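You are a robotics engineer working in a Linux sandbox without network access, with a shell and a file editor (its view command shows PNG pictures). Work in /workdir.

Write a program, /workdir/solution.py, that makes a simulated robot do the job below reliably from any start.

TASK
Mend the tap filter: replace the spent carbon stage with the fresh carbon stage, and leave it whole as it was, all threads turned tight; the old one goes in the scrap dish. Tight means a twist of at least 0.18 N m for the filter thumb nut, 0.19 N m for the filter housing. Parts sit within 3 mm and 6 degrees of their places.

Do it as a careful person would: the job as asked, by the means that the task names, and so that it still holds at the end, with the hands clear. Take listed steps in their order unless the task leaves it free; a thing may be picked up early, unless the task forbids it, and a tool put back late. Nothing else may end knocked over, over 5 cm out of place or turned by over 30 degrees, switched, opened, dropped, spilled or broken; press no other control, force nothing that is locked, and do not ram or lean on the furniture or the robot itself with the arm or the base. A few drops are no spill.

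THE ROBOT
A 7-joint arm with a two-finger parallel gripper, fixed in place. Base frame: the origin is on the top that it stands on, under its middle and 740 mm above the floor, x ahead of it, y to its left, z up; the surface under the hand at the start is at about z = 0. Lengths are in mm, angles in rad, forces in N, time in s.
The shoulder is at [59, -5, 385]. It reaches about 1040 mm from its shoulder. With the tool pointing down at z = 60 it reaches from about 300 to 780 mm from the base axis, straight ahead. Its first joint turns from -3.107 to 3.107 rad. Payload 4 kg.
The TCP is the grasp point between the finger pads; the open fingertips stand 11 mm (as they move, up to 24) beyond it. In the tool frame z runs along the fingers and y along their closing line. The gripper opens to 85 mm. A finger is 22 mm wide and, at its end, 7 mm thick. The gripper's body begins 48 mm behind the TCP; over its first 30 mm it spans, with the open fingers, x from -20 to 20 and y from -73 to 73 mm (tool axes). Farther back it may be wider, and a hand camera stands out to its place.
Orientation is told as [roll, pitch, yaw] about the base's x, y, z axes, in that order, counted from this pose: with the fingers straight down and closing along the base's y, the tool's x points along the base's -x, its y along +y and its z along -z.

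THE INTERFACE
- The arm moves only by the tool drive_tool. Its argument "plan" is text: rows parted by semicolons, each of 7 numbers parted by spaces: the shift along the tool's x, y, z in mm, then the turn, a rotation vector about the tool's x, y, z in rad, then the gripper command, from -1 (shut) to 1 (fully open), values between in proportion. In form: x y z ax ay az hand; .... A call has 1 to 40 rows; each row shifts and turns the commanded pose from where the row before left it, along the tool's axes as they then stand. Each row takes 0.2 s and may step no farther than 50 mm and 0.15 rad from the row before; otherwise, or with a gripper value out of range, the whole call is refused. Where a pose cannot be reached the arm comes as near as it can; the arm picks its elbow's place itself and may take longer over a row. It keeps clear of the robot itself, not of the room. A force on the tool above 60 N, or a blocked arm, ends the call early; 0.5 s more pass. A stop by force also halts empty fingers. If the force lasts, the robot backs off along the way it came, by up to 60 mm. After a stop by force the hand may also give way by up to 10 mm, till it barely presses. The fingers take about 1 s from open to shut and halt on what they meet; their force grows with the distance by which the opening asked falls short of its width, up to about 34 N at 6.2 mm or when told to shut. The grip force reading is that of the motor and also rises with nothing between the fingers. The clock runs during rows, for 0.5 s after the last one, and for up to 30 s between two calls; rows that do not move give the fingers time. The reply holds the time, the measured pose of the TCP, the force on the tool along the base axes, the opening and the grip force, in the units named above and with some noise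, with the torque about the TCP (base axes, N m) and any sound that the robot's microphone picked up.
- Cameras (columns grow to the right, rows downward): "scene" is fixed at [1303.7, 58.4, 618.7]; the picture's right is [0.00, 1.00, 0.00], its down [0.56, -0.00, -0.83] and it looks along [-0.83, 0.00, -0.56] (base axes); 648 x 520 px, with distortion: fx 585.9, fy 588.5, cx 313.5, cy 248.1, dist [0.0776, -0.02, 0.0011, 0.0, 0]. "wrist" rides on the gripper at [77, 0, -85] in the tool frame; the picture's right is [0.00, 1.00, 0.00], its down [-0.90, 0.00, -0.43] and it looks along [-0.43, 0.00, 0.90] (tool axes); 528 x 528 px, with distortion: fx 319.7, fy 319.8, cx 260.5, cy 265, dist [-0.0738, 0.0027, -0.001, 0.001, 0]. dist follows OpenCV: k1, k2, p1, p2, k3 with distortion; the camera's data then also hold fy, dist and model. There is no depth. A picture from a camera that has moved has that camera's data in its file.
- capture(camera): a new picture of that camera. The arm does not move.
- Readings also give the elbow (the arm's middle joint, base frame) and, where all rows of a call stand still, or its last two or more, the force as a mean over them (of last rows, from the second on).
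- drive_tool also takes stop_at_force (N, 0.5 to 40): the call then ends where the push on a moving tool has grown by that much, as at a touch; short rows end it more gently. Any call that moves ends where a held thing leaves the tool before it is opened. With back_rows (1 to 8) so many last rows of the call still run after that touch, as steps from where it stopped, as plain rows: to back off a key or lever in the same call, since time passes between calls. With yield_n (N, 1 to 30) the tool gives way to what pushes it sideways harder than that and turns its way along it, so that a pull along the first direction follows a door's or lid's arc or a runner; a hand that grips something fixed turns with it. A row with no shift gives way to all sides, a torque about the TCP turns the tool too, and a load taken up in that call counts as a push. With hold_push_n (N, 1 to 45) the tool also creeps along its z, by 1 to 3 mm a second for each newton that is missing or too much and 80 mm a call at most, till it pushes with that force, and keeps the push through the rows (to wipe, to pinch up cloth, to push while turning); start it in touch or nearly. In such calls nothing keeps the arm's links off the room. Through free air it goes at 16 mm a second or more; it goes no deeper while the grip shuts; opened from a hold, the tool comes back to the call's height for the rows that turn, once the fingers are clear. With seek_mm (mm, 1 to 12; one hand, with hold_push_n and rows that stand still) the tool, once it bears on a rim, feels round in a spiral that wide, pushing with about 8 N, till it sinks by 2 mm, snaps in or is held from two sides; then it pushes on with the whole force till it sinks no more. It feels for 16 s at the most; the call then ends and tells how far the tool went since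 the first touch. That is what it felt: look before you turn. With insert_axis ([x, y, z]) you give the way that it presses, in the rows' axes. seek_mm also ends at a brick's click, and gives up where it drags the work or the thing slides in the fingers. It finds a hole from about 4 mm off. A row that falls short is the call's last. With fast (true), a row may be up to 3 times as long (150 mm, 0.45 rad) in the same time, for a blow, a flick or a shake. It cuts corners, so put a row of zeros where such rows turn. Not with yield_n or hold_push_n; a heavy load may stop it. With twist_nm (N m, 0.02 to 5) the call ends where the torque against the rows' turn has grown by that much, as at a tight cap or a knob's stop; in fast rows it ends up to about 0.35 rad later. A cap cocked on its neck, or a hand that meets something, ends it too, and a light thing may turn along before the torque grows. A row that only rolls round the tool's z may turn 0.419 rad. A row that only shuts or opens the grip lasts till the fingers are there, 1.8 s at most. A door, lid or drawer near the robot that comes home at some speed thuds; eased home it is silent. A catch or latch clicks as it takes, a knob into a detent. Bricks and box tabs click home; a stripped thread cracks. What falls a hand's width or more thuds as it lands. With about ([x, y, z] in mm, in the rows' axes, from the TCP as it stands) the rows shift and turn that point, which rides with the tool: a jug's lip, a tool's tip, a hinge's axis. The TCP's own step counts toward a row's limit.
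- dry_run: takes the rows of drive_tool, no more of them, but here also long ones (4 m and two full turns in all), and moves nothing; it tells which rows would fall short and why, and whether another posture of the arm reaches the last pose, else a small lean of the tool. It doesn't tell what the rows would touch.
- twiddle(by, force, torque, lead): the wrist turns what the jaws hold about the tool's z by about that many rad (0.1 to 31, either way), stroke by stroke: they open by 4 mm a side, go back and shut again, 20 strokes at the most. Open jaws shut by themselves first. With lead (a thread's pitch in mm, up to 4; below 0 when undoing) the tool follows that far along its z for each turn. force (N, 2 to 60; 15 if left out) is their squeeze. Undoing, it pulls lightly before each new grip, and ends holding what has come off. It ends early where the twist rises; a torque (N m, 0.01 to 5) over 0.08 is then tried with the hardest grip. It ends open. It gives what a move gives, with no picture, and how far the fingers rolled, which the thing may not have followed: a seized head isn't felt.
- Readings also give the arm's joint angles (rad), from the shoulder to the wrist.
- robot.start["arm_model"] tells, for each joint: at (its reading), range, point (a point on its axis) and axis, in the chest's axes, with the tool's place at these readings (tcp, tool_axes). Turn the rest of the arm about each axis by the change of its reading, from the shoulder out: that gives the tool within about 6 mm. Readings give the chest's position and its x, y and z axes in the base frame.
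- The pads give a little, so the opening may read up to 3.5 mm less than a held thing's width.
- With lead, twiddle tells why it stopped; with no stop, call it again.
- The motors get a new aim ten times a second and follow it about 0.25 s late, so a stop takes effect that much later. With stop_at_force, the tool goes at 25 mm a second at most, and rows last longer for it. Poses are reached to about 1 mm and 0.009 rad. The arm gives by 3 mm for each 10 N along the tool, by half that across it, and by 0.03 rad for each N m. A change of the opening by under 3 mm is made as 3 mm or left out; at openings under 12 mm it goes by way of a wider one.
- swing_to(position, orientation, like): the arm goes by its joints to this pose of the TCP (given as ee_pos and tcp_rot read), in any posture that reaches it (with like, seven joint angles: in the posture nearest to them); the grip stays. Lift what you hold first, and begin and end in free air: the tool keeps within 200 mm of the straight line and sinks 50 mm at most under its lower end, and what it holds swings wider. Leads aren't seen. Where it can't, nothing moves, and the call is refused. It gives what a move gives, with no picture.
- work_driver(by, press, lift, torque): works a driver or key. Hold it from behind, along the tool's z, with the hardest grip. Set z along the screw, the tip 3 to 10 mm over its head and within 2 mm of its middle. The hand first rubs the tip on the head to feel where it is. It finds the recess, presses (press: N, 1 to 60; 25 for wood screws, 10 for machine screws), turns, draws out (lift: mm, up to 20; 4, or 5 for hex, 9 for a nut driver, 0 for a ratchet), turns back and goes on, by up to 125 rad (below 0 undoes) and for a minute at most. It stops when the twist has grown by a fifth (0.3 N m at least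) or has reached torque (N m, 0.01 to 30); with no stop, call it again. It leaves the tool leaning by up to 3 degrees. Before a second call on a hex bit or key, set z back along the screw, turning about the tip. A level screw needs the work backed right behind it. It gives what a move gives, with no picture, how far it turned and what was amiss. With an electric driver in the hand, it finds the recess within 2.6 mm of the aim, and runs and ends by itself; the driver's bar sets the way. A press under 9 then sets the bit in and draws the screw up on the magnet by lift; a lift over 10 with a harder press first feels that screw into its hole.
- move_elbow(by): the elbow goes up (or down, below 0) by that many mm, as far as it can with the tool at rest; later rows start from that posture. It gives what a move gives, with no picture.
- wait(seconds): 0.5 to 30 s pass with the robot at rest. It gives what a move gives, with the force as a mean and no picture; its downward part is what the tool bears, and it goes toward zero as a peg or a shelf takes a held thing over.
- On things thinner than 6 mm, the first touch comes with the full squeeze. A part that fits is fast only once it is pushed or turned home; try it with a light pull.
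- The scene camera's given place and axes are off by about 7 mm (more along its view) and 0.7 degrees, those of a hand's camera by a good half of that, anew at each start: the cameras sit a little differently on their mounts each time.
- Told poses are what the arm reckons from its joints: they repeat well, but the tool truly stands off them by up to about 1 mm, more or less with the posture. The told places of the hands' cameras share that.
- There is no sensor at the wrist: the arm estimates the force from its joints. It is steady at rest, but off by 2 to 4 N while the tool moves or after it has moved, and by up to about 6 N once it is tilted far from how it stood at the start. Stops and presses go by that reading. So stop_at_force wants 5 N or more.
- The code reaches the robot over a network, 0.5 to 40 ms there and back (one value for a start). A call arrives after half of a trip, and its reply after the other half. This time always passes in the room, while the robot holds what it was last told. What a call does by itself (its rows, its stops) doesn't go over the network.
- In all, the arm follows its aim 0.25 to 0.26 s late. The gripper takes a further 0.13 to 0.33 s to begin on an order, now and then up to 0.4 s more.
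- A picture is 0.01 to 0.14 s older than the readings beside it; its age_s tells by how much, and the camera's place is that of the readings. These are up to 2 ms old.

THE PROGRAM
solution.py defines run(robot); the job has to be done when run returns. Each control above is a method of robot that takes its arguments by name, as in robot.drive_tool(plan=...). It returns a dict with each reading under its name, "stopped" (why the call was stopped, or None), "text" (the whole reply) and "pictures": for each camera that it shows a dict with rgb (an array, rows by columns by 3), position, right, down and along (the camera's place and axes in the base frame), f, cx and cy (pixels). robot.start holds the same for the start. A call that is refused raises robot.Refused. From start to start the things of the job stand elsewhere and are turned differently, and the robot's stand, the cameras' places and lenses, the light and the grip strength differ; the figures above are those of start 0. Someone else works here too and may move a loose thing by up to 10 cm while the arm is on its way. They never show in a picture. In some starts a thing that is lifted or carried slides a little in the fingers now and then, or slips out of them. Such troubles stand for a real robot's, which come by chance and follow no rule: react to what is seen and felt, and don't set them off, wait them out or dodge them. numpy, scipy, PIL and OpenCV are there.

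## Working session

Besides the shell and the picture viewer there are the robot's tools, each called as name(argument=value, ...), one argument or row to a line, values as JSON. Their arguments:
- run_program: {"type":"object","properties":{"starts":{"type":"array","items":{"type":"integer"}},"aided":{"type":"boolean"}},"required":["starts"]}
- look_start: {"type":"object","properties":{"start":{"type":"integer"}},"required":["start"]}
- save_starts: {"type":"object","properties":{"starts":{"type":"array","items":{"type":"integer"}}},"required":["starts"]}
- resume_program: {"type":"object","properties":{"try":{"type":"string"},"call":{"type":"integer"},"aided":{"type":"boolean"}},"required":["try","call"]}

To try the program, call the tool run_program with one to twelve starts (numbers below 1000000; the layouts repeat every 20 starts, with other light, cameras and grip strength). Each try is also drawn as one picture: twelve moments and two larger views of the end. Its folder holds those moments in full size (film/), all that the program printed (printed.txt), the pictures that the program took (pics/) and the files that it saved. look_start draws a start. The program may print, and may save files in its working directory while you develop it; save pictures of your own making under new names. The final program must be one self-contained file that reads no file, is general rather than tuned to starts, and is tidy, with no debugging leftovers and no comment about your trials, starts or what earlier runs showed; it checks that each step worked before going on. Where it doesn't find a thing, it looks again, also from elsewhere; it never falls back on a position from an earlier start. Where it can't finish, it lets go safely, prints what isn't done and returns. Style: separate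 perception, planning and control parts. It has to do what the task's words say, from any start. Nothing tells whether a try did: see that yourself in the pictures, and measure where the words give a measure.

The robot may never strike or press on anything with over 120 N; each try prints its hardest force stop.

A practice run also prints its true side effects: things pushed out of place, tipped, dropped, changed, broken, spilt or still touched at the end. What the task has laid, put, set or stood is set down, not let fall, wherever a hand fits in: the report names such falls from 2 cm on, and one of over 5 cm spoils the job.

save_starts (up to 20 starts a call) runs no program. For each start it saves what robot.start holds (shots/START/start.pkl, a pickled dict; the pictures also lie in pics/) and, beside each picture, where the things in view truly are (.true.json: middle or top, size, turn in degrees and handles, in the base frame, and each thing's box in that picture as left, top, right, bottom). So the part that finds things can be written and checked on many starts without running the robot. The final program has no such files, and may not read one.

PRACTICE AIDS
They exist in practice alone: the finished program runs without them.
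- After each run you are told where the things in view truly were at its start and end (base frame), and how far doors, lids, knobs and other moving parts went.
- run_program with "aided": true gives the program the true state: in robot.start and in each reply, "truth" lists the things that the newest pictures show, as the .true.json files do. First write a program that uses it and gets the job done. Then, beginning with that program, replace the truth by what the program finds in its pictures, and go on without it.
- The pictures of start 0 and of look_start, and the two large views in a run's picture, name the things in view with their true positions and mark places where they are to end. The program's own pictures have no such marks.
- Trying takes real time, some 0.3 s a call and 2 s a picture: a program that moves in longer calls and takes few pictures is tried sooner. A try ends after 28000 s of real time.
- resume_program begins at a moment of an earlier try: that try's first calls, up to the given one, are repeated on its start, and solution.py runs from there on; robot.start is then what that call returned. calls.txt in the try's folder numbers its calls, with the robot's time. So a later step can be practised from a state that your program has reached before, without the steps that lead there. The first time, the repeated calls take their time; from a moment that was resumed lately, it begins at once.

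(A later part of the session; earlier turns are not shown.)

```bash
cd /workdir && cat dev/src/d_find.py dev/src/e_plan.py
```

```text
CELL = 4.0
GRID_X, GRID_Y = np.meshgrid(np.arange(-500, 960, CELL), np.arange(-900, 900, CELL), indexing="ij")
GRID_RANGE = np.hypot(GRID_X - SHOULDER[0], GRID_Y)
WORK_ZONE = (GRID_RANGE > 170) & (GRID_RANGE < 900)


def cell_place(index, z=0.0):
    return np.array([GRID_X[tuple(index)], GRID_Y[tuple(index)], z])


def cell_of(points):
    index = np.rint((np.asarray(points)[..., :2] - (GRID_X[0, 0], GRID_Y[0, 0])) / CELL).astype(int)
    index = np.clip(index, 0, np.array(GRID_X.shape) - 1)
    return index[..., 0], index[..., 1]


def blur(grid, width):
    return cv2.GaussianBlur(grid.astype(np.float32), (0, 0), width / CELL)


def from_above(view, z, *colours):
    """Maps of the level z: which cells the view shows, and which of them in each colour."""
    points = np.dstack([GRID_X, GRID_Y, np.full(GRID_X.shape, z)])
    shown = WORK_ZONE.copy()
    shown[shown] = view.shows(points[shown])
    maps = [shown]
    for colour in colours:
        maps.append(shown.copy())
        maps[-1][shown] = view.sees(colour, points[shown])
    return maps


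def colour_share(view, colour, points):
    points = points[view.shows(points)]
    return float(view.sees(colour, points).mean()) if len(points) >= 6 else 0.0


def likeness(view, part, fit):
    """How well both the outline and the colour agree with the part, from 0 to 1."""
    patch = fit.pose.to_world(circle(*part.patch, 24))
    return fit.support * min(1.0, colour_share(view, part.colour, patch) / 0.7)


def on_wood(view, place, radius):
    """Whether bare table surrounds the place, as it doesn't with a drawing on the leaflet."""
    around = np.vstack([circle(radius + extra, 0, 36) for extra in (20, 35, 50)])
    return colour_share(view, WOOD, around + at_height(place, 0)) > 0.3


def colour_spots(view, part, z, count=4):
    """The places on the level z where the part's colour gathers in a spot of about its size."""
    _, coloured = from_above(view, z, part.colour)
    size = min(part.shape.radius, 26)
    contrast = blur(coloured, 0.6 * size) - blur(coloured, 1.5 * size)
    peaks = np.argwhere((contrast == ndimage.maximum_filter(contrast, 7)) & (contrast > 0.15))
    peaks = sorted(peaks, key=lambda index: -contrast[tuple(index)])
    places = [cell_place(index, z) for index in peaks]
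    return [place for place in places if on_wood(view, place, part.shape.radius)][:count]


def fit_standing(view, part, pose, others=(), reaches=(8, 4, 2.5, 1.5, 1.5)):
    """Fit a part that keeps its height and its tilt; a lying one may also have turned."""
    spread = [5, 5, 0, 0, 0, 0.3 if pose.tilt > 0.3 else 0]
    return fit_shape([view], part.shape, pose, spread, others=others, reaches=reaches)


def sightings(view, part, may_lie=True):
    """Poses on the table in which the view may show the part, the likeliest first: (likeness, pose)."""
    patch_z = part.patch[1]
    guesses = [Frame.along(at_height(place, 0)) for place in colour_spots(view, part, patch_z)]
    if may_lie:
        centre_z = patch_z if part is HOUSING else part.shape.height / 2
        for place in colour_spots(view, part, part.shape.radius - 1, count=2):
            for axis in circle(1, 0, 16 if part is HOUSING else 10):
                guesses.append(Frame.along(place - centre_z * axis, axis))
    fits = [fit_standing(view, part, guess, reaches=(8, 4, 2, 1.5)) for guess in guesses]
    return sorted(((likeness(view, part, fit), fit.pose) for fit in fits), key=lambda item: -item[0])


def fit_foot(view, foot, others, reaches=(6, 3, 2, 1.5)):
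    return fit_shape([view], FOOT, foot, [5, 5, 0, 0, 0, 0], others=others, reaches=reaches)


def find_foot(view, foot):
    """The best fit of the foot within a hand's width of where it was."""
    shifts = [(x, y, 0) for x in range(-120, 121, 20) for y in range(-120, 121, 20) if math.hypot(x, y) < 125]
    fits = [fit_foot(view, foot.shifted(shift), [(CORE, foot.shifted(shift))], (14, 7, 3, 1.5)) for shift in shifts]
    return max(fits, key=lambda fit: fit.support)


def find_dish(views):
    """The dish's frame, x along its long side, or None."""
    shown, teal, wood = np.sum([from_above(view, DISH_RIM - 5, TEAL, WOOD) for view in views], axis=0)
    evidence = ((teal - wood) / np.maximum(shown, 1)).astype(np.float32)
    x, y = np.mgrid[-22:23, -22:23] * CELL
    best_score, best = 0.35, None
    for angle in np.arange(0, math.pi, math.radians(5)):
        along, across = x * math.cos(angle) + y * math.sin(angle), y * math.cos(angle) - x * math.sin(angle)
        inside = (np.abs(along) < DISH_HALF_SIZE[0]) & (np.abs(across) < DISH_HALF_SIZE[1])
        score = cv2.filter2D(evidence, -1, inside.astype(np.float32) / inside.sum())
        index = np.unravel_index(score.argmax(), score.shape)
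        if score[index] > best_score and on_wood(views[-1], cell_place(index), max(DISH_HALF_SIZE) + 10):
            best_score, best = score[index], Frame(cell_place(index), turn(angle * UP))
    return best


def find_spout(views, centre):
    """The foot's frame, turned so that its pipes lie on what stands out from the wood in the views."""
    pipes = np.vstack([dots_along(SPOUT, 4), dots_along(INLET, 3)])
    feet = [Frame(centre, turn(angle * UP)) for angle in np.arange(0, math.tau, math.radians(2))]
    points = np.array([foot.to_world(pipes) for foot in feet])
    total, count = np.zeros(points.shape[:2]), np.zeros(points.shape[:2])
    for view in views:
        grain = view.colour - cv2.medianBlur(view.colour, 5)
        grain = np.linalg.norm(view.colour - cv2.GaussianBlur(view.colour, (0, 0), 6) + grain, axis=-1)
        grain = cv2.GaussianBlur(np.minimum(grain, 0.2), (0, 0), 1.5)
        grain -= cv2.GaussianBlur(grain, (0, 0), 10)
        pixels = view.project(points).astype(np.float32)
        shown = view.shows(points)
        total += cv2.remap(grain, pixels[..., 0], pixels[..., 1], cv2.INTER_LINEAR) * shown
        count += shown
    return feet[int(np.argmax((total / np.maximum(count, 1)).mean(axis=1)))]


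def calibrate(views, pose):
    """Fit the closed filter and the hand camera's mounting error to views from all sides."""
    return fit_shape(views, CLOSED_FILTER.shape, pose, [5, 5, 0, 0, 0, 0],
                     mount_spread=[3, 3, 4, 0.008, 0.008, 0.008], reaches=(14, 10, 6, 4, 2.5, 1.5, 1.5))


def fit_held(view, part, hold):
    """The pose of a gripped part in the tool's frame, sought about hold; it can slide and rock on the pads."""
    def refit(guess, reaches):
        return fit_shape([view], part.shape, view.tool.carry(guess), [2.5, 0, 2.5, 0, 0.05, 0],
                         axes=view.tool.axes, reaches=reaches)

    fit = refit(hold, (6, 4, 2.5, 1.5, 1.5))
    if fit.support < 0.5:
        guesses = [hold.turned([0, pitch, 0], np.array([0, 0, 12.0])).shifted([x, 0, z])
                   for x in (-5, 0, 5) for z in (0, 6) for pitch in (-0.2, 0, 0.2)]
        fit = max([fit] + [refit(guess, (10, 5, 2.5, 1.5)) for guess in guesses], key=lambda f: f.support)
    return Fit(view.tool.relate(fit.pose), fit.support, fit.mount)


# ----------------------------------------------------------------------------
# Planning
# ----------------------------------------------------------------------------

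ROLL_LIMIT = 2.2
LEAN_LIMIT = 0.9
CROSSING_LEVEL = 138


def bearing(place):
    return math.atan2(place[1] - SHOULDER[1], place[0] - SHOULDER[0])


def tool_pose(place, roll, lean=(0.0, 0.0, 0.0)):
    """The tool pointing down, but for the lean. At roll 0 the wrist joint is in the middle of its range."""
    yaw = roll + bearing(place) - math.pi
    return Frame(np.array(place, float), turn(lean) @ turn(yaw * UP) @ POINTING_DOWN)


def lean_of(tool):
    return Rotation.from_matrix(turn_between(-UP, tool.axis)).as_rotvec()


def roll_of(tool):
    x = turn(-lean_of(tool)) @ tool.axes[:, 0]
    return wrap(math.atan2(x[1], x[0]) - bearing(tool.origin))


def in_reach(tool):
    wrist = tool.origin - WRIST_BEHIND_TCP * tool.axis
    return np.linalg.norm(wrist - SHOULDER) < WRIST_REACH and apart(wrist, SHOULDER) > 190


def brought_in_reach(tool):
    """The same place, with the tool leaning outward as far as that takes."""
    outward = np.cross(heading(bearing(tool.origin)), UP)
    leaning = (tool.turned(angle * outward, tool.origin) for angle in np.arange(0, 0.8, 0.02))
    return next((pose for pose in leaning if in_reach(pose)), tool)


def path_between(start, goal, step, turn_step=0.12):
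    """Poses from start to goal, along which the wrist never rolls through its end stop."""
    ends = np.array([[*tool.origin, roll_of(tool), *lean_of(tool)] for tool in (start, goal)])
    change = ends[1] - ends[0]
    sweep = abs(change[3] + bearing(goal.origin) - bearing(start.origin)) + np.linalg.norm(change[4:])
    count = max(1, math.ceil(np.linalg.norm(change[:3]) / step), math.ceil(sweep / turn_step))
    return [tool_pose(row[:3], row[3], row[4:]) for row in np.linspace(*ends, count + 1)[1:]]


@lru_cache(maxsize=None)
def hand_points(gap):
    """Points on the surface of the hand, in the tool's frame."""
    points = []
    for low, high in (PALM_BOX, *WRIST_BOXES, *finger_boxes(gap)):
        ticks = [np.linspace(a, b, math.ceil((b - a) / (12 if b - a < 200 else 30)) + 1) for a, b in zip(low, high)]
        box = np.stack(np.meshgrid(*ticks), -1).reshape(-1, 3)
        points.append(box[(np.isclose(box, low) | np.isclose(box, high)).any(axis=1)])
    return np.vstack(points)


def columns_along(points, radius):
    """Upright columns (x, y, radius, top) that cover a tube through the points."""
    return [(x, y, radius, z + radius) for x, y, z in points]


class Bench:
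    """What is known of the table and of where the things are."""

    def __init__(self):
        self.foot = None
        self.dish = None
        self.poses = {}
        self.blocked = []
        self.seen = np.zeros(GRID_X.shape, bool)
        self.wood = np.zeros(GRID_X.shape, bool)
        self.table = np.zeros(GRID_X.shape, bool)
        self.terrain = np.zeros(GRID_X.shape)

    def seated(self, part):
        return Frame.along(at_height(self.foot.origin, part.seat))

    def on_rod(self, part):
        return part in self.poses and apart(self.poses[part].origin, self.foot.origin) < 10

    def move_foot(self, centre):
        shift = at_height(centre, 0) - self.foot.origin
        for part in [part for part in self.poses if self.on_rod(part)]:
            self.poses[part] = self.poses[part].shifted(shift)
        self.foot = self.foot.shifted(shift)

    def resting_places(self, part):
        """Poses, other than on the table, in which a part that was dropped may stand."""
        below = [pose.origin[2] + other.shape.height for other, pose in self.poses.items()
                 if self.on_rod(other) and other is not part]
        level = part.seat if part is HOUSING else max(below, default=MINERAL_TOP)
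        if part.thread is not None:
            level += part.thread.rise(part.thread.turn)
        return [Frame.along(at_height(self.foot.origin, level))]

    def bodies(self, without=None):
        """The shapes that can hide something from a camera, each with its pose."""
        return [(CORE, self.foot)] + [(part.shape, pose) for part, pose in self.poses.items() if part is not without]

    def columns(self, without=None):
        """The things as upright columns: rows of x, y, radius, top."""
        x, y, _ = self.foot.origin
        columns = [(x, y, 64, 23), (x, y, 36, 32), (x, y, 24, MINERAL_TOP), (x, y, 5, ROD_TOP)]
        for pipe in (SPOUT, INLET):
            columns += columns_along(self.foot.to_world(dots_along(pipe, 9)), 6)
        if self.dish is not None:
            a, b = np.array(DISH_HALF_SIZE) - 5
            rim = [(a, b), (-a, b), (-a, -b), (a, -b), (a, b)]
            columns += columns_along(self.dish.to_world(dots_along([(*c, DISH_RIM - 5) for c in rim], 9)), 5)
        for part, pose in self.poses.items():
            if part is not without:
                radius, height = part.shape.radius, part.shape.height
                if pose.tilt < 0.2:
                    columns.append((*pose.origin[:2], radius, pose.origin[2] + height))
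                else:
                    columns += columns_along(dots_along(pose.to_world([0 * UP, height * UP]), 15), radius)
        return np.array(columns + [(x, y, 30, 30) for x, y, _ in self.blocked])

    def distance_to_things(self, without=None):
        distance = np.full(GRID_X.shape, np.inf)
        for x, y, radius, _ in self.columns(without):
            distance = np.minimum(distance, np.hypot(GRID_X - x, GRID_Y - y) - radius)
        return distance

    def map_table(self, views):
        """Extend the map of bare table. All else counts as a steep slope, like the leaflet's face."""
        for view in views:
            seen, wood = from_above(view, 0, WOOD)
            self.seen |= seen
            self.wood |= wood
        level = (blur(self.wood, 6) > 0.5) | (self.distance_to_things() < 15)
        if self.dish is not None:
            level |= np.hypot(GRID_X - self.dish.origin[0], GRID_Y - self.dish.origin[1]) < 70
        regions, _ = ndimage.label(ndimage.binary_closing(level, iterations=3))
        self.table |= regions == regions[cell_of(self.foot.origin)]
        self.terrain = np.minimum(1.7 * CELL * ndimage.distance_transform_edt(~self.table), 270)


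class Obstacles:
    """Tells how near the hand comes to the things on the bench."""

    def __init__(self, bench, without=None):
        self.columns = bench.columns(without)
        self.terrain = bench.terrain

    def _aside(self, points):
        return np.hypot(points[:, :1] - self.columns[:, 0], points[:, 1:2] - self.columns[:, 1]) - self.columns[:, 2]

    def risk(self, points, floor):
        """Infinite if the points touch something or reach the floor level; else the smaller the better."""
        if points[:, 2].min() < floor + 1:
            return math.inf
        gaps = np.maximum(self._aside(points), points[:, 2:] - self.columns[:, 3]).min(axis=0)
        ground = self.terrain[cell_of(points)]
        slope_gap = np.min(0.5 * (points[:, 2] - ground), where=ground > 0, initial=100.0)
        if gaps.min() < 1:
            return math.inf
        return float(np.exp(-gaps / 10).sum() + 3 * math.exp(-slope_gap / 15))

    def rise_to_clear(self, points):
        """How far the points have to rise to pass over everything with room to spare."""
        tops = np.where(self._aside(points) < 25, self.columns[:, 3], 0).max(axis=1)
        tops = np.maximum(tops, self.terrain[cell_of(points)]) + 13
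        return float((np.maximum(tops, CROSSING_LEVEL) - points[:, 2]).max())


def plan_crossing(obstacles, start, goal, points):
    """Way points up, across and down to the goal for a hand and load that fill these points."""
    across = [start, *path_between(start, goal, 20)]
    level = max(tool.origin[2] + obstacles.rise_to_clear(tool.to_world(points)) for tool in across)
    tops = [tool.shifted(max(0.0, level - tool.origin[2]) * UP) for tool in (start, goal)]
    return [*map(brought_in_reach, tops), goal]


def pose_cost(obstacles, tool, gap, floor, roll):
    """How poor a pose is for the hand; roll is the wrist roll that is preferred."""
    lean = np.linalg.norm(lean_of(tool))
    if lean > LEAN_LIMIT or abs(roll_of(tool)) > ROLL_LIMIT or not in_reach(tool):
        return math.inf
    inward = max(0.0, -tool.axis @ heading(bearing(tool.origin)))
    return (obstacles.risk(tool.to_world(hand_points(round(gap))), floor)
            + 0.15 * (roll_of(tool) - roll) ** 2 + lean + 6 * inward ** 2)


def best_of(options):
    """The option with the least cost, which is its first item; None if all are impossible."""
    best = min(options, key=lambda option: option[0], default=(math.inf,))
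    return best if math.isfinite(best[0]) else None


def opening_for(grip):
    return grip.width + 19


def plan_grip(bench, part, roll=0.0):
    """(cost, tool pose, grip) for taking the part across its axis, as nearly end-on as can be."""
    obstacles, pose = Obstacles(bench, without=part), bench.poses[part]
    lying = pose.tilt > 0.8
    grip = part.side_grip if lying else part.end_grip
    level_line = unit(np.cross(UP, pose.axis)) if lying else pose.axes[:, 0]
    floor = pose.to_world(part.shape.corners())[:, 2].min()
    options = []
    for angle in (0, math.pi) if lying else np.arange(0, math.tau, math.tau / 24):
        closing = turn(angle * pose.axis) @ level_line
        for pitch in np.radians([0] if bench.on_rod(part) else [0, 12, -12, 25, -25, 45, -45, 60, -60, 90, -90]):
            z = turn(pitch * closing) @ -pose.axis
            tool = Frame(pose.to_world(grip.height * UP) - grip.depth * z,
                         np.column_stack([np.cross(closing, z), closing, z]))
            cost = pose_cost(obstacles, tool, opening_for(grip), floor, roll)
            options.append((cost + 8 * abs(pitch), tool, grip))
    return best_of(options)


def resting(part, place, axes):
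    """The pose in which the part, so turned, touches the level of the place with its lowest point."""
    pose = Frame(np.zeros(3), axes)
    centre = pose.to_world(part.shape.height / 2 * UP)
    lowest = pose.to_world(part.shape.corners())[:, 2].min()
    return pose.shifted(np.asarray(place) - at_height(centre, lowest))


def plan_set_down(bench, part, hold, place, gap, roll=0.0, slants=(0.0,)):
    """(cost, tool pose) that sets the held part on the place, upright or at one of these slants."""
    obstacles, options = Obstacles(bench, without=part), []
    outward = np.cross(heading(bearing(place)), UP)
    for angle in np.arange(0, math.tau, math.tau / 24):
        upright = turn(angle * UP)
        lean = lean_of(Frame(np.zeros(3), upright @ hold.axes.T))
        for slant in slants:
            way = -unit(lean) if np.linalg.norm(lean) > 0.6 else outward
            tool = resting(part, place, turn(slant * way) @ upright).carry(hold.inverse())
            options.append((pose_cost(obstacles, tool, gap, place[2], roll) + 6 * slant, tool))
    return best_of(options)


def plan_lay_down(bench, part, hold, place, gap):
    """(cost, tool pose) that lays the held part with its top toward the robot, handy for standing it up."""
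    obstacles, options = Obstacles(bench, without=part), []
    for aside in np.arange(-1.2, 1.21, 0.3):
        axis = -heading(bearing(place) + aside)
        for spin in np.arange(0, math.tau, math.tau / 72):
            tool = resting(part, place, turn(spin * axis) @ turn_between(UP, axis)).carry(hold.inverse())
            if abs(tool.axes[2, 1]) < 0.05:
                options.append((pose_cost(obstacles, tool, gap, place[2], 0.0) + abs(aside), tool))
    return best_of(options)


def parking_places(bench, part, count=5):
    """Places on the bare table, best first: well clear of its edges and of the other things."""
    to_edge = CELL * ndimage.distance_transform_edt(bench.table & WORK_ZONE)
    to_things = bench.distance_to_things(without=part)
    if HOUSING in bench.poses and part is not HOUSING:
        x, y, _ = bench.poses[HOUSING].origin
        to_things = np.minimum(to_things, np.hypot(GRID_X - x, GRID_Y - y) - 70)
    wanted = 150 if part is HOUSING else 100
    room = np.minimum(np.minimum(to_edge, to_things + 15), wanted)
    from_filter = np.hypot(GRID_X - bench.foot.origin[0], GRID_Y - bench.foot.origin[1])
    worth = room - 0.12 * from_filter - 0.4 * np.maximum(np.abs(GRID_RANGE - 480) - 120, 0)
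    worth[(room < part.shape.radius + 25) | (GRID_RANGE < 300) | (GRID_RANGE > 680)] = -np.inf
    for _ in range(count):
        index = np.unravel_index(worth.argmax(), worth.shape)
        if np.isfinite(worth[index]):
            place = cell_place(index)
            worth[np.hypot(GRID_X - place[0], GRID_Y - place[1]) < 50] = -np.inf
            yield place
```

```bash
cd /workdir && cat dev/src/f_arm.py
```

```text
# ----------------------------------------------------------------------------
# Control
# ----------------------------------------------------------------------------

class Mishap(Exception):
    """A step did not go as planned."""


class Arm:
    """Moves the tool through given poses and keeps the newest readings."""

    MOST_ROWS = 40

    def __init__(self, robot):
        self.robot = robot
        self.reading = robot.start
        self.aim = self.tool
        self.fingers = 1.0

    @property
    def tool(self):
        rotation = Rotation.from_euler("xyz", self.reading["tcp_rot"]).as_matrix()
        return Frame(np.array(self.reading["ee_pos"], float), rotation @ POINTING_DOWN)

    @property
    def gap(self):
        return self.reading["finger_gap"]

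    @property
    def lift_force(self):
        """Upward force on the tool: above zero when it presses down, below when it pulls."""
        return self.reading.get("mean force", self.reading["ft_force"])[2]

    @property
    def twist(self):
        """Torque on the tool against a clockwise turn."""
        return self.reading["wrist_torque"][2]

    def follow(self, poses, **options):
        """Drive through the poses, one row each. True if a stop that was asked for ended the move."""
        for first in range(0, len(poses), self.MOST_ROWS):
            rows = []
            for pose in poses[first:first + self.MOST_ROWS]:
                step = self.aim.relate(pose)
                rows.append((*step.origin, *Rotation.from_matrix(step.axes).as_rotvec(), self.fingers))
                self.aim = pose
            plan = "; ".join(" ".join(f"{value:.4f}" for value in row) for row in rows)
            self.reading = self.robot.drive_tool(plan=plan, **options)
            stopped = self.reading["stopped"]
            astray = np.linalg.norm(self.tool.origin - self.aim.origin) > 5 and "hold_push_n" not in options
            if stopped or astray:
                self.aim = self.tool
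                if stopped and "asked" in stopped:
                    return True
                raise Mishap(stopped or "the arm fell short of its aim")
        return False

    def move(self, goal, step=35.0):
        """A move through free air. What the arm then reads also tells where its aim truly lies."""
        self.follow(path_between(self.aim, goal, step))
        miss = self.aim.relate(self.tool)
        half_turn = turn(Rotation.from_matrix(miss.axes).as_rotvec() / 3)
        self.aim = self.aim.carry(Frame(miss.origin / 3, half_turn))

    def feel(self, goal, step=2.5, force=6.0):
        """Move gently toward the goal. True if the tool touched something on the way."""
        return self.follow(path_between(self.aim, goal, step), stop_at_force=force)

    def screw(self, angle, rise, step, about=None, **options):
        """Turn anticlockwise, as seen from above, and rise: along the tool's own axis or that of a frame."""
        pivot, axis = (self.aim.origin, -self.aim.axis) if about is None else (about.origin, about.axis)
        shares = np.linspace(0, 1, max(1, math.ceil(abs(angle) / step)) + 1)[1:]
        return self.follow([self.aim.turned(share * angle * axis, pivot).shifted(share * rise * axis)
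                            for share in shares], **options)

    def rise(self, height):
        """A short step up or down, after which the tool rests so that the force reads true."""
        self.follow([self.aim.shifted(height * UP)] * 3)

    def set_fingers(self, gap):
        self.fingers = min(2 * gap / WIDEST_GAP - 1, 1.0)
        self.follow([self.aim])

    def rest(self):
        self.reading = self.robot.wait(seconds=0.5)

    def straighten(self, roll):
        """Bring the elbow back into the arm's upright plane. The tool must be high and free."""
        place = self.tool.origin
        yaw = wrap(roll + bearing(place) - math.pi)
        try:
            self.reading = self.robot.swing_to(position=place.tolist(), orientation=[0.0, 0.0, yaw],
                                               like=[bearing(place), 0.6, 0.0, 1.6, 0.0, 0.94, roll])
        except self.robot.Refused:
            return
        self.aim = self.tool


class Eyes:
    """Takes pictures and keeps the hand camera's mounting error."""

    def __init__(self, robot, arm):
        self.robot, self.arm = robot, arm
        self.mount = np.zeros(6)

    def from_hand(self):
        self.arm.rest()
        picture = self.robot.capture(camera="wrist")["pictures"]["wrist"]
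        return View(picture, self.mount, self.arm.tool, self.arm.gap)

    def from_outside(self):
        return View(self.robot.capture(camera="scene")["pictures"]["scene"])
```

```bash
cd /workdir && cat dev/src/g_job.py
```

```text
class Scout:
    """Carries the hand camera about and keeps the bench's record true."""

    SURE = 0.5

    def __init__(self, arm, eyes, bench):
        self.arm, self.eyes, self.bench = arm, eyes, bench

    def travel(self, goal, part=None, hold=None):
        """Go to the goal by way of a height that clears everything, also with a part in the hand."""
        points = hand_points(round(self.arm.gap))
        if part is not None:
            points = np.vstack([points, hold.to_world(part.shape.corners())])
        for pose in plan_crossing(Obstacles(self.bench, part), self.arm.aim, goal, points):
            if np.linalg.norm(pose.origin - self.arm.aim.origin) > 1 or pose is goal:
                self.arm.move(pose, 35.0 if part is None else 22.0)

    def look_down_on(self, place, height, roll):
        goal = brought_in_reach(tool_pose(at_height(place, height), roll))
        if self.bench.foot is None:
            self.arm.move(goal)
        else:
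            self.travel(goal)
        return self.eyes.from_hand()

    def look_round(self, place, height):
        """Three views of the place from three sides."""
        side = math.copysign(2.0, roll_of(self.arm.aim))
        return [self.look_down_on(place, height, roll) for roll in (side, 0.0, -side)]

    def lookouts(self, near):
        """Ever more views in which to seek something that was last near that place."""
        yield self.look_down_on(near, 300, np.clip(roll_of(self.arm.aim), -2, 2))
        yield self.eyes.from_outside()
        for roll in (2.0, 0.0, -2.0):
            yield self.look_down_on(near, 330, roll)
        for aside in (0.45, -0.45):
            yield self.look_down_on(SHOULDER + 480 * heading(bearing(near) + aside), 350, 0.0)
            yield self.eyes.from_outside()

    def tidy_posture(self):
        if abs(self.arm.reading["joint angles"][2]) > 0.9:
            place = SHOULDER + min(apart(self.arm.aim.origin, SHOULDER), 640) * heading(bearing(self.arm.aim.origin))
            self.travel(tool_pose(at_height(place, 330), roll_of(self.arm.aim)))
            self.arm.straighten(0.0)

    def survey(self):
        """Find the filter, calibrate the hand camera on it, then find the other things."""
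        self.bench.foot = None
        self.arm.set_fingers(WIDEST_GAP)
        self.arm.move(self.arm.aim.shifted(max(0.0, 345 - self.arm.aim.origin[2]) * UP))
        self.arm.straighten(math.copysign(2.0, self.arm.reading["joint angles"][6]))
        views = self.find_filter()
        self.bench.poses = {part: self.bench.seated(part) for part in (SPENT, SEDIMENT, NUT, HOUSING)}
        self.bench.map_table(views)
        self.search(FRESH, self.bench.foot.origin, [self.eyes.from_outside(), *views])
        self.search_dish(self.bench.foot.origin, [self.eyes.from_outside(), *views])

    def find_filter(self):
        for view in chain([self.eyes.from_outside()], self.lookouts(self.arm.aim.origin)):
            for score, rough in sightings(view, CLOSED_FILTER, may_lie=False)[:2]:
                views = self.study_filter(rough.origin) if score > 0.3 else None
                if views:
                    return views
        raise Mishap("the filter is nowhere to be seen")

    def study_filter(self, place):
        """Measure the filter and the camera's mounting. Returns the views taken, or None if it isn't there."""
        view = self.look_down_on(place, 330, math.copysign(2.0, roll_of(self.arm.aim)))
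        seen = sightings(view, CLOSED_FILTER, may_lie=False)
        if not seen or seen[0][0] < 0.25:
            return None
        high = self.look_round(seen[0][1].origin, 300)
        rough = calibrate(high, seen[0][1])
        if rough.support < 0.6:
            return None
        views = high + self.look_round(rough.pose.origin, 185)
        fit = calibrate(views, rough.pose)
        if fit.support < 0.7:
            return None
        self.eyes.mount[:] = fit.mount
        self.bench.foot = find_spout(views, fit.pose.origin)
        return views

    def track_foot(self, view, also_hidden_by=()):
        """Correct the foot's place from a close view. False if the view doesn't show it there."""
        fit = fit_foot(view, self.bench.foot, [*self.bench.bodies(), *also_hidden_by])
        if fit.support > 0.4:
            self.bench.move_foot(fit.pose.origin)
        return fit.support > 0.4

    def search_foot(self):
        for view in self.lookouts(self.bench.foot.origin):
            if view.tool is not None:
                fit = find_foot(view, self.bench.foot)
                if fit.support > 0.4:
                    self.bench.move_foot(fit.pose.origin)
                    views = self.look_round(fit.pose.origin, 280)
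                    self.bench.foot = find_spout(views, self.bench.foot.origin)
                    self.bench.map_table(views)
                    return
        raise Mishap("the filter's foot is nowhere to be seen")

    def track(self, part, view):
        """Correct the part's pose from a close view. False if the view doesn't show it there."""
        if self.bench.on_rod(part) and not self.track_foot(view):
            self.search_foot()
            return False
        fit = fit_standing(view, part, self.bench.poses[part], self.bench.bodies(without=part))
        found = likeness(view, part, fit) > self.SURE
        if found:
            self.bench.poses[part] = fit.pose
        return found

    def candidates(self, part, view):
        """(likeness, pose) for the places where the part may have come to rest, the likeliest first."""
        found = sightings(view, part)
        for guess in self.bench.resting_places(part):
            if view.shows(guess.origin[None])[0]:
                fit = fit_standing(view, part, guess, self.bench.bodies(without=part))
                found.append((likeness(view, part, fit), fit.pose))
        return sorted(found, key=lambda item: -item[0])

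    def search(self, part, near, views=()):
        """Seek the part in ever more views, and make sure of what they suggest from close by."""
        self.bench.poses.pop(part, None)
        tried = []
        for view in chain(views, self.lookouts(near)):
            for score, rough in self.candidates(part, view):
                if score > 0.35 and all(apart(rough.origin, place) > 40 for place in tried[-4:]):
                    tried.append(rough.origin)
                    if self.confirm(part, rough):
                        return
        raise Mishap(f"the {part.name} is nowhere to be seen")

    def confirm(self, part, rough):
        middle = rough.to_world(part.shape.height / 2 * UP)
        if self.bench.terrain[cell_of(middle)] > 60 and self.bench.seen[cell_of(middle)]:
            return False
        view = self.look_down_on(middle, middle[2] + 180, np.clip(roll_of(self.arm.aim), -1.5, 1.5))
        self.bench.map_table([view])
        found = self.candidates(part, view)
        if not found or found[0][0] < self.SURE or apart(found[0][1].origin, middle) > 150:
            return False
        self.bench.poses[part] = found[0][1]
        self.bench.map_table([])
        return True

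    def search_dish(self, near, views=()):
        for view in chain(views, self.lookouts(near)):
            rough = find_dish([view])
            if rough is not None:
                close = self.look_down_on(rough.origin, 230, np.clip(roll_of(self.arm.aim), -1.5, 1.5))
                dish = find_dish([close])
                if dish is not None:
                    self.bench.dish = dish
                    self.bench.map_table([close])
                    return
        raise Mishap("the scrap dish is nowhere to be seen")


class Worker:
    """Handles the parts: grips, carries, sets down and screws, and checks each of these."""

    ATTEMPTS = 7
    HOVER = 50
    SWEEP = 1.7         # the wrist rolls this far to either side in a stroke
    PULL = 2.0          # the arm is a spring: an aim this far ahead pulls with about 6 N
    TIGHT = 0.3

    def __init__(self, robot):
        self.arm = Arm(robot)
        self.eyes = Eyes(robot, self.arm)
        self.bench = Bench()
        self.scout = Scout(self.arm, self.eyes, self.bench)
        self.held = None
        self.hold = None        # the held part's pose in the tool's frame
        self.hold_seen = None   # the same as the camera saw it
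        self.grip = None

    # Steps of the job

    def survey(self):
        for _ in range(2):
            try:
                return self.scout.survey()
            except Mishap as mishap:
                print(f"Survey: {mishap}.")
        raise Mishap("the things of the job were not all found")

    def bring(self, part, deliver):
        """Take the part and deliver it; after a mishap, find it and begin again."""
        for _ in range(self.ATTEMPTS):
            try:
                self.pick(part)
                return deliver()
            except Mishap as mishap:
                print(f"{part.name.capitalize()}: {mishap}.")
                self.let_go()
        raise Mishap(f"too many mishaps with the {part.name}")

    def withdraw(self):
        self.scout.travel(brought_in_reach(tool_pose(at_height(self.arm.aim.origin, 320), 0.0)))

    def let_go(self):
        """Leave the hand empty and in free air. What it still holds is set down."""
        if self.held is not None and self.is_holding():
            try:
                return self.put_aside()
            except Mishap:
                self.lower_and_open()
        self.held = None
        self.arm.set_fingers(max(self.arm.gap, 50) + 12)
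        self.arm.move(brought_in_reach(self.arm.aim.shifted(max(0.0, 200 - self.arm.aim.origin[2]) * UP)), 15.0)

    def lower_and_open(self):
        with suppress(Mishap):
            if self.is_holding():
                self.arm.feel(Frame(at_height(self.arm.aim.origin, 20), self.arm.aim.axes), 4.0)

    # Taking

    def is_holding(self):
        self.arm.rest()
        return self.arm.fingers == -1 and abs(self.arm.gap - self.grip.width) < 5

    def pick(self, part):
        """Grip the part end-on and free it. One that can't be gripped so is first stood up elsewhere."""
        for _ in range(4):
            self.take(part)
            if self.bench.on_rod(part):
                self.draw_off_rod()
            del self.bench.poses[part]
            if self.hold.axis[2] < -0.995:
                return
            self.put_aside()
        raise Mishap("it does not come to stand upright")

    def hover_over(self, part):
        """Bring the open fingers over the part as it is seen now. Returns the pose in which to shut them."""
        self.scout.tidy_posture()
        for _ in range(5):
            expected = self.bench.poses[part]
            on_rod = self.bench.on_rod(part)
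            plan = plan_grip(self.bench, part, -self.SWEEP if on_rod and part.thread else 0.0)
            if plan is None:
                self.scout.search(part, expected.origin)
                continue
            _, goal, self.grip = plan
            hover = max(self.HOVER, 160 - goal.origin[2] if on_rod else 0) * UP
            self.arm.set_fingers(opening_for(self.grip))
            self.scout.travel(brought_in_reach(goal.shifted(hover)))
            if not self.scout.track(part, self.eyes.from_hand()):
                self.scout.search(part, self.bench.poses[part].origin)
            elif apart(self.bench.poses[part].origin, expected.origin) < 10:
                goal = self.bench.poses[part].carry(expected.relate(goal))
                self.arm.move(goal.shifted(self.HOVER * UP))
                return goal
        raise Mishap("the fingers find no way to it")

    def take(self, part):
        if part not in self.bench.poses:
            self.scout.search(part, self.arm.aim.origin)
        goal = self.hover_over(part)
        if self.arm.feel(goal, 5.0, 9.0):
            raise Mishap("the hand met something on its way down")
        view = self.eyes.from_hand()
        expected = self.bench.poses[part]
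        fit = fit_standing(view, part, expected, self.bench.bodies(without=part))
        if fit.support < 0.35 or apart(fit.pose.origin, expected.origin) > 4:
            raise Mishap("it has been moved")
        self.arm.set_fingers(0)
        if not self.is_holding():
            raise Mishap("the fingers missed it")
        view = self.eyes.from_hand()
        fit = fit_standing(view, part, fit.pose, self.bench.bodies(without=part), (5, 2.5, 1.5))
        hold = view.tool.relate(fit.pose)
        self.held, self.hold = part, hold
        self.hold_seen = fit_held(view, part, hold).pose

    def draw_off_rod(self):
        if self.held.thread is not None:
            self.unscrew()
        bottom = self.arm.aim.carry(self.hold).origin[2]
        self.arm.move(brought_in_reach(self.arm.aim.shifted((ROD_TOP + 12 - bottom) * UP)), 10.0)

    def check_hold(self, view):
        """Follow how the part has slid in the fingers since it was gripped."""
        fit = fit_held(view, self.held, self.hold_seen)
        if fit.support < 0.35:
            raise Mishap("it no longer sits in the fingers as it did")
        self.hold = fit.pose.carry(self.hold_seen.relate(self.hold))
        self.hold_seen = fit.pose

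    # Threads

    def comes_free(self):
        """Try the gripped part with a light pull. If its thread holds it, the pull is taken back."""
        self.arm.rise(2 * self.PULL)
        lag = self.arm.aim.origin[2] - self.arm.tool.origin[2]
        if lag - 0.3 * self.arm.lift_force < 3.0:
            return True
        self.arm.rise(-2 * self.PULL)
        return False

    def regrip(self, roll, height):
        """Open, roll the wrist round the rod's axis and shut again with the TCP at that height."""
        self.arm.set_fingers(self.grip.width + 12)
        self.arm.screw(roll - roll_of(self.arm.aim), 0.0, 0.4)
        self.scout.track_foot(self.eyes.from_hand())
        self.arm.move(tool_pose(at_height(self.bench.foot.origin, height), roll))
        self.arm.set_fingers(0)
        if not self.is_holding():
            raise Mishap("the fingers missed it")
        self.hold = self.hold_seen = Frame(np.array([0, 0, self.grip.height + self.grip.depth]), POINTING_DOWN)

    def unscrew(self):
        """Undo under a light pull, for the thread lets go at its end only when it is pulled."""
        thread, height = self.held.thread, self.arm.aim.origin[2]
        turned = 0.5
        self.arm.screw(turned, thread.rise(turned), 0.06)
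        while turned < 1.3 * thread.turn + 4:
            angle = self.SWEEP - roll_of(self.arm.aim)
            self.arm.rise(self.PULL)
            self.arm.screw(angle, thread.rise(angle), 0.25)
            self.arm.rise(-self.PULL)
            turned += angle
            if self.comes_free():
                return
            self.regrip(-self.SWEEP, height + thread.rise(min(turned, thread.turn)))
        self.arm.set_fingers(opening_for(self.grip))
        raise Mishap("it does not come off its thread")

    def screw_down(self):
        """Start the thread with a light push, run it down and turn it tight."""
        part = self.held
        thread, turned = part.thread, roll_of(self.arm.aim) + self.SWEEP
        self.arm.screw(-turned, 0.0, 0.14, about=self.arm.aim.carry(self.hold), hold_push_n=5.0)
        self.arm.aim = Frame(at_height(self.arm.aim.origin, self.arm.tool.origin[2] - 1.5), self.arm.aim.axes)
        self.arm.rise(1.5)
        if self.comes_free():
            raise Mishap("its thread did not take")
        self.bench.poses[part] = self.bench.seated(part)
        seated = part.seat + self.grip.height + self.grip.depth
        while turned < 1.3 * thread.turn + 4:
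            if roll_of(self.arm.aim) < 0.1 - self.SWEEP:
                self.regrip(self.SWEEP, seated + thread.rise(max(thread.turn - turned, 0.0)))
            before = roll_of(self.arm.aim)
            quick = min(before + self.SWEEP, thread.turn - 3 - turned)
            angle, step = (quick, 0.25) if quick > 0.5 else (0.42, 0.07)
            self.arm.screw(-angle, -thread.rise(angle), step, twist_nm=self.TIGHT)
            turned += before - roll_of(self.arm.aim)
            if self.turns_tight():
                return
        self.arm.set_fingers(opening_for(self.grip))
        raise Mishap("it does not turn tight")

    def turns_tight(self):
        """Where the part resists, turn on in small steps. True once it bears the full twist at rest."""
        for _ in range(8):
            self.arm.rest()
            if self.arm.twist < 0.15:
                return False
            if self.arm.twist > self.TIGHT:
                return True
            self.arm.screw(-0.04, 0.0, 0.02)
        return False

    # Putting down

    def lower_onto(self, goal, slack):
        """Lower the held part toward the goal. True if it comes to rest less than slack above it."""
        near = goal.shifted(12 * UP)
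        if self.arm.aim.origin[2] > near.origin[2] and self.arm.feel(near, 4.0, 7.0):
            return False
        touched = self.arm.feel(goal.shifted(-6 * UP), 2.0)
        return touched and self.arm.tool.origin[2] < goal.origin[2] + slack

    def release(self, pose=None):
        """Open, rise and see that the part rests where it was put."""
        part = self.held
        self.bench.poses[part] = pose or self.arm.tool.carry(self.hold)
        self.arm.set_fingers(self.grip.width + 13)
        self.held = None
        self.arm.move(self.arm.aim.shifted(self.HOVER * UP), 12.0)
        return self.scout.track(part, self.eyes.from_hand())

    def put_aside(self):
        """Set the held part down on the bare table, upright if the grip allows."""
        part, gap = self.held, self.grip.width + 13
        for place in parking_places(self.bench, part):
            slants = (0.0,) if part is HOUSING else (0.0, 0.2, 0.45, 0.7)
            plan = plan_set_down(self.bench, part, self.hold, place, gap, slants=slants)
            pose = Frame.along(place)
            if plan is None and self.hold.axis[2] > -0.5:
                plan, pose = plan_lay_down(self.bench, part, self.hold, place, gap), None
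            if plan is None:
                continue
            self.scout.travel(plan[1].shifted(25 * UP), part, self.hold)
            before = self.hold
            self.check_hold(self.eyes.from_hand())
            goal = plan[1].carry(before).carry(self.hold.inverse())
            if self.lower_onto(goal, 6):
                if not self.release(pose):
                    self.scout.search(part, place)
                return
            self.bench.blocked.append(place)
        raise Mishap("there is no free place to set it down")

    def put_in_dish(self):
        part, gap = self.held, self.grip.width + 13
        for _ in range(3):
            dish = self.bench.dish
            places = [dish.to_world([x, y, DISH_FLOOR]) for x in (0, -14, 14) for y in (0, -8, 8)]
            plans = [plan_set_down(self.bench, part, self.hold, place, gap, slants=(0, 0.1, 0.2, 0.3, 0.45))
                     for place in places]
            plan = best_of([(plan[0] + 0.05 * apart(place, dish.origin), plan[1], place)
                            for plan, place in zip(plans, places) if plan])
            if plan is None:
                raise Mishap("the hand finds no way into the dish")
            _, goal, place = plan
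            self.scout.travel(brought_in_reach(goal.shifted(110 * UP)), part, self.hold)
            view = self.eyes.from_hand()
            if colour_share(view, TEAL, dish.to_world(circle(45, 15, 40))) > 0.6:
                self.arm.move(goal.shifted(40 * UP), 15.0)
                if not self.lower_onto(goal, 8):
                    raise Mishap("it met something above the dish's floor")
                if not self.release(Frame.along(place)):
                    raise Mishap("it is not seen in the dish")
                return
            self.put_aside()
            self.scout.search_dish(dish.origin)
            self.pick(part)
        raise Mishap("the dish keeps being moved")

    def lower_onto_rod(self):
        """Slide the held part down the rod till it rests on the stack or on the start of its thread."""
        part, thread = self.held, self.held.thread
        rest = part.seat + (thread.rise(thread.turn) if thread else 0)
        plan = plan_set_down(self.bench, part, self.hold, at_height(self.bench.foot.origin, rest),
                             self.grip.width + 13, self.SWEEP if thread else 0.0)
        if plan is None:
            raise Mishap("the hand finds no way to the rod")
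        axes = plan[1].carry(self.hold).axes
        self.scout.travel(plan[1].shifted((ROD_TOP + 12 - rest) * UP), part, self.hold)
        for offset in (np.zeros(3), np.zeros(3), *circle(1.4, 0, 5), *circle(2.8, 0, 7)):
            view = self.eyes.from_hand()
            self.check_hold(view)
            if not self.scout.track_foot(view, [(part.shape, view.tool.carry(self.hold))]):
                raise Mishap("the filter has been moved")
            axes = turn_between(axes[:, 2], UP) @ axes
            goal = Frame(at_height(self.bench.foot.origin, rest) + offset, axes).carry(self.hold.inverse())
            self.arm.move(Frame(at_height(goal.origin, self.arm.aim.origin[2]), goal.axes))
            if self.lower_onto(goal, 2.7 if part is NUT else 4):
                return
            self.arm.move(self.arm.aim.shifted(6 * UP))
        raise Mishap("it does not go onto the rod")

    def put_on_rod(self):
        part = self.held
        self.lower_onto_rod()
        if part.thread is not None:
            self.screw_down()
        if not self.release(self.bench.seated(part)):
            raise Mishap("it is not seen in its place")


# ----------------------------------------------------------------------------
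# The job
# ----------------------------------------------------------------------------

def run(robot):
    worker = Worker(robot)
    steps = [("find the filter, the fresh stage and the dish", worker.survey),
             ("take off the housing", partial(worker.bring, HOUSING, worker.put_aside)),
             ("take off the thumb nut", partial(worker.bring, NUT, worker.put_aside)),
             ("take off the sediment stage", partial(worker.bring, SEDIMENT, worker.put_aside)),
             ("put the spent stage in the dish", partial(worker.bring, SPENT, worker.put_in_dish)),
             ("put the fresh stage in", partial(worker.bring, FRESH, worker.put_on_rod)),
             ("put the sediment stage back", partial(worker.bring, SEDIMENT, worker.put_on_rod)),
             ("screw the thumb nut tight", partial(worker.bring, NUT, worker.put_on_rod)),
             ("screw the housing tight", partial(worker.bring, HOUSING, worker.put_on_rod)),
             ("take the hand away", worker.withdraw)]
    for done, (_, step) in enumerate(steps):
        try:
            step()
        except (Mishap, robot.Refused) as trouble:
            print(f"Stopped: {trouble}.")
            print("Not done: " + "; ".join(name for name, _ in steps[done:]) + ".")
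            with suppress(Mishap, robot.Refused):
                worker.let_go()
            return
    print("The filter is mended.")
```

```bash
cd /workdir && cat dev/z_dev.py dev/env.py dev/lg.sh dev/build.sh; ls runs | head -80
```

```text
# ======== development hooks (not part of the final file) ========
import json as _json, sys as _sys, traceback as _tb, pickle as _pk, builtins as _b
_LOG=[]; _PICS=[]; _T={}; _ST={'t':0,'n':0}
def _log(*a): _LOG.append(f"{_ST['n']:4d} {_ST['t']:6.1f} "+' '.join(str(x) for x in a))
def _r(v,n=1): return np.round(np.asarray(v,float),n).tolist()
def print(*a): _log('PRINT',*a); _b.print(f"[{_ST['n']} {_ST['t']:.0f}s]",*a)
def _who():
    f=_sys._getframe(2); out=[]
    while f and len(out)<3:
        n=f.f_code.co_name
        if n not in ('follow','w','run','_run','call','bring'): out.append(n)
        f=f.f_back
    return '<'.join(out)
class _Robot:
    def __init__(s,r): s._r=r; s.start=r.start; s.Refused=r.Refused; s.last=r.start
    def __getattr__(s,name):
        f=getattr(s._r,name)
        def call(**k):
            try: rep=f(**k)
            except s.Refused as e: _log('REFUSED',name,_who(),str(e)[:300],str(k)[:200]); raise
            _ST['n']+=1
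            for t in rep.get('truth') or []: _T[t['name']]=t
            if 'ee_pos' in rep:
                s.last=rep; _ST['t']=rep['time_s']; q=rep['joint angles']
                extra=[l[:140] for l in rep['text'].split('\n') if l.startswith(('out of','sound','stopped','the tool'))]
                _log(name[:5],_who(),'p',rep['ee_pos'],'r',rep['tcp_rot'],'F',_r(rep.get('mean force',rep['ft_force'])),'tq',rep['wrist_torque'][2],'g',rep['finger_gap'],'j',_r([q[2],q[6]]),{a:b for a,b in k.items() if a not in('plan','seconds','position','orientation','like')} or '',*extra)
            else:
                l=s.last; _PICS.append(dict(n=_ST['n'],who=_who(),cam=k.get('camera'),p=l['ee_pos'],rpy=l['tcp_rot'],gap=l['finger_gap'],truth=dict(_T))); _log('PIC',len(_PICS)-1,_who())
            return rep
        return call
_NAMES={'housing':'filter housing','thumb nut':'filter thumb nut'}
def _wrapf(name,fmt):
    f=globals()[name]
    def w(*a,**k):
        r=f(*a,**k); _log('  '+name,fmt(r,*a)); return r
    globals()[name]=w
def _wrapm(cls,name,fmt):
    f=getattr(cls,name)
    def w(s,*a,**k):
        r=f(s,*a,**k); _log('  '+name,fmt(s,r,*a)); return r
    setattr(cls,name,w)
def _tr(part):
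    t=_T.get(_NAMES.get(part.name,part.name)); return '' if not t else f"T {t['centre']} tilt {t['tilt']} yaw {t['yaw']}"
def _fr(f): return f'{_r(f.origin)} ax {_r(f.axis,3)}'
_wrapf('calibrate',lambda r,*a:f'{r.support:.2f} {_r(r.pose.origin)} {_r(r.mount,4)}')
_wrapf('fit_held',lambda r,v,p,h:f'{p.name} {r.support:.2f} {_fr(r.pose)} {_tr(p)}')
_wrapf('find_spout',lambda r,*a:round(math.degrees(math.atan2(r.axes[1,0],r.axes[0,0]))-90)%360)
_wrapf('find_dish',lambda r,*a:r and _r(r.origin))
_wrapm(Scout,'candidates',lambda s,r,p,v:f'{p.name} '+'; '.join(f'{l:.2f} {_fr(q)}' for l,q in r[:3])+' '+_tr(p))
_f0=fit_foot
def fit_foot(*a):
    r=_f0(*a); _ST['foot']=r.support; return r
_l0=likeness
def likeness(v,p,f):
    r=_l0(v,p,f); _ST['like']=(round(r,2),round(f.support,2)); return r
_wrapm(Scout,'track_foot',lambda s,r,*a:f"{_ST['foot']:.2f} {_r(s.bench.foot.origin)} T {_T.get('mineral stage',{}).get('centre')} {_T.get('filter foot',{}).get('yaw')}")
_wrapm(Scout,'track',lambda s,r,p,v:f"{p.name} {r} {_ST.get('like')} {_fr(s.bench.poses[p])} {_tr(p)}")
_wrapm(Worker,'comes_free',lambda s,r:r)
_wrapm(Worker,'check_hold',lambda s,r,v:_fr(s.hold))
_wrapm(Worker,'take',lambda s,r,p:_fr(s.hold))
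_wrapm(Worker,'lower_onto',lambda s,r,g,sl:f'{r} goal {_r(g.origin)} at {_r(s.arm.tool.origin)}')
_i0=Worker.__init__
def _init(s,r): _i0(s,r); _ST['w']=s
Worker.__init__=_init
_run=run
def run(robot):
    try: _run(_Robot(robot))
    except Exception: _b.print(_tb.format_exc()[-900:])
    finally:
        open('log.txt','w').write('\n'.join(_LOG)+'\n'); _json.dump(_PICS,open('log.json','w'))
        w=_ST['w']; b=w.bench; _json.dump(w.eyes.mount.tolist(),open('mount.json','w'))
        im=np.dstack([b.table*120+b.seen*60,b.wood*120+b.seen*60,b.seen*60]).astype(np.uint8)
        if b.foot is not None: im[b.distance_to_things()<0]=(0,0,255)
        cv2.imwrite('map.png',im[::-1,::-1])
import glob,pickle,time
for _f in sorted(glob.glob('dev/src/[a-h]_*.py')): exec(compile(open(_f).read(),_f,'exec'))
from dev.data import *
from dev.mont import montage
np.set_printoptions(precision=2,suppress=True,linewidth=200)
def toolof(l): return Frame(np.array(l['p']),Rotation.from_euler('xyz',l['rpy']).as_matrix()@np.diag([-1.,1,-1]))
def draw(v,shape,pose,others=(),zoom=3,half=73):
    pts,n=outline(v,shape,pose,others); px=v.project(pose.to_world(pts)); c=np.clip(v.project(pose.to_world([0,0,shape.height/2])).astype(int),0,v.size-1)
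    im=cv2.copyMakeBorder(v.smooth[...,::-1].astype(np.uint8),half,half,half,half,0)[c[1]:c[1]+2*half,c[0]:c[0]+2*half]
    im=cv2.resize(im,None,fx=zoom,fy=zoom,interpolation=cv2.INTER_CUBIC)
    for p in (px-c+half+.5)*zoom-.5: cv2.circle(im,tuple(np.rint(p).astype(int)),1,(0,255,255),-1)
    return im
#!/bin/bash
# lg.sh RUN FROM TO [grep]
awk -v a=$2 -v b=$3 '$1>=a && $1<=b' /workdir/runs/$1/log.txt | grep -E "${4:-.}" | sed -e 's/, /,/g; s/  */ /g; s/<pick//; s/drive //' | cut -c1-${W:-190}
#!/bin/bash
# build.sh [extra dev file]
cd /workdir; cat dev/src/[a-h]_*.py $1 > solution.py
002_start0
003_start0
004_start0
005_start0
006_start0
007_start0
008_start0
009_start0
010_start0
011_start0
011_start10
011_start11
011_start9
012_start0
012_start10
012_start11
012_start9
013_start0
014_start0
015_start0
015_start10
015_start11
015_start9
```

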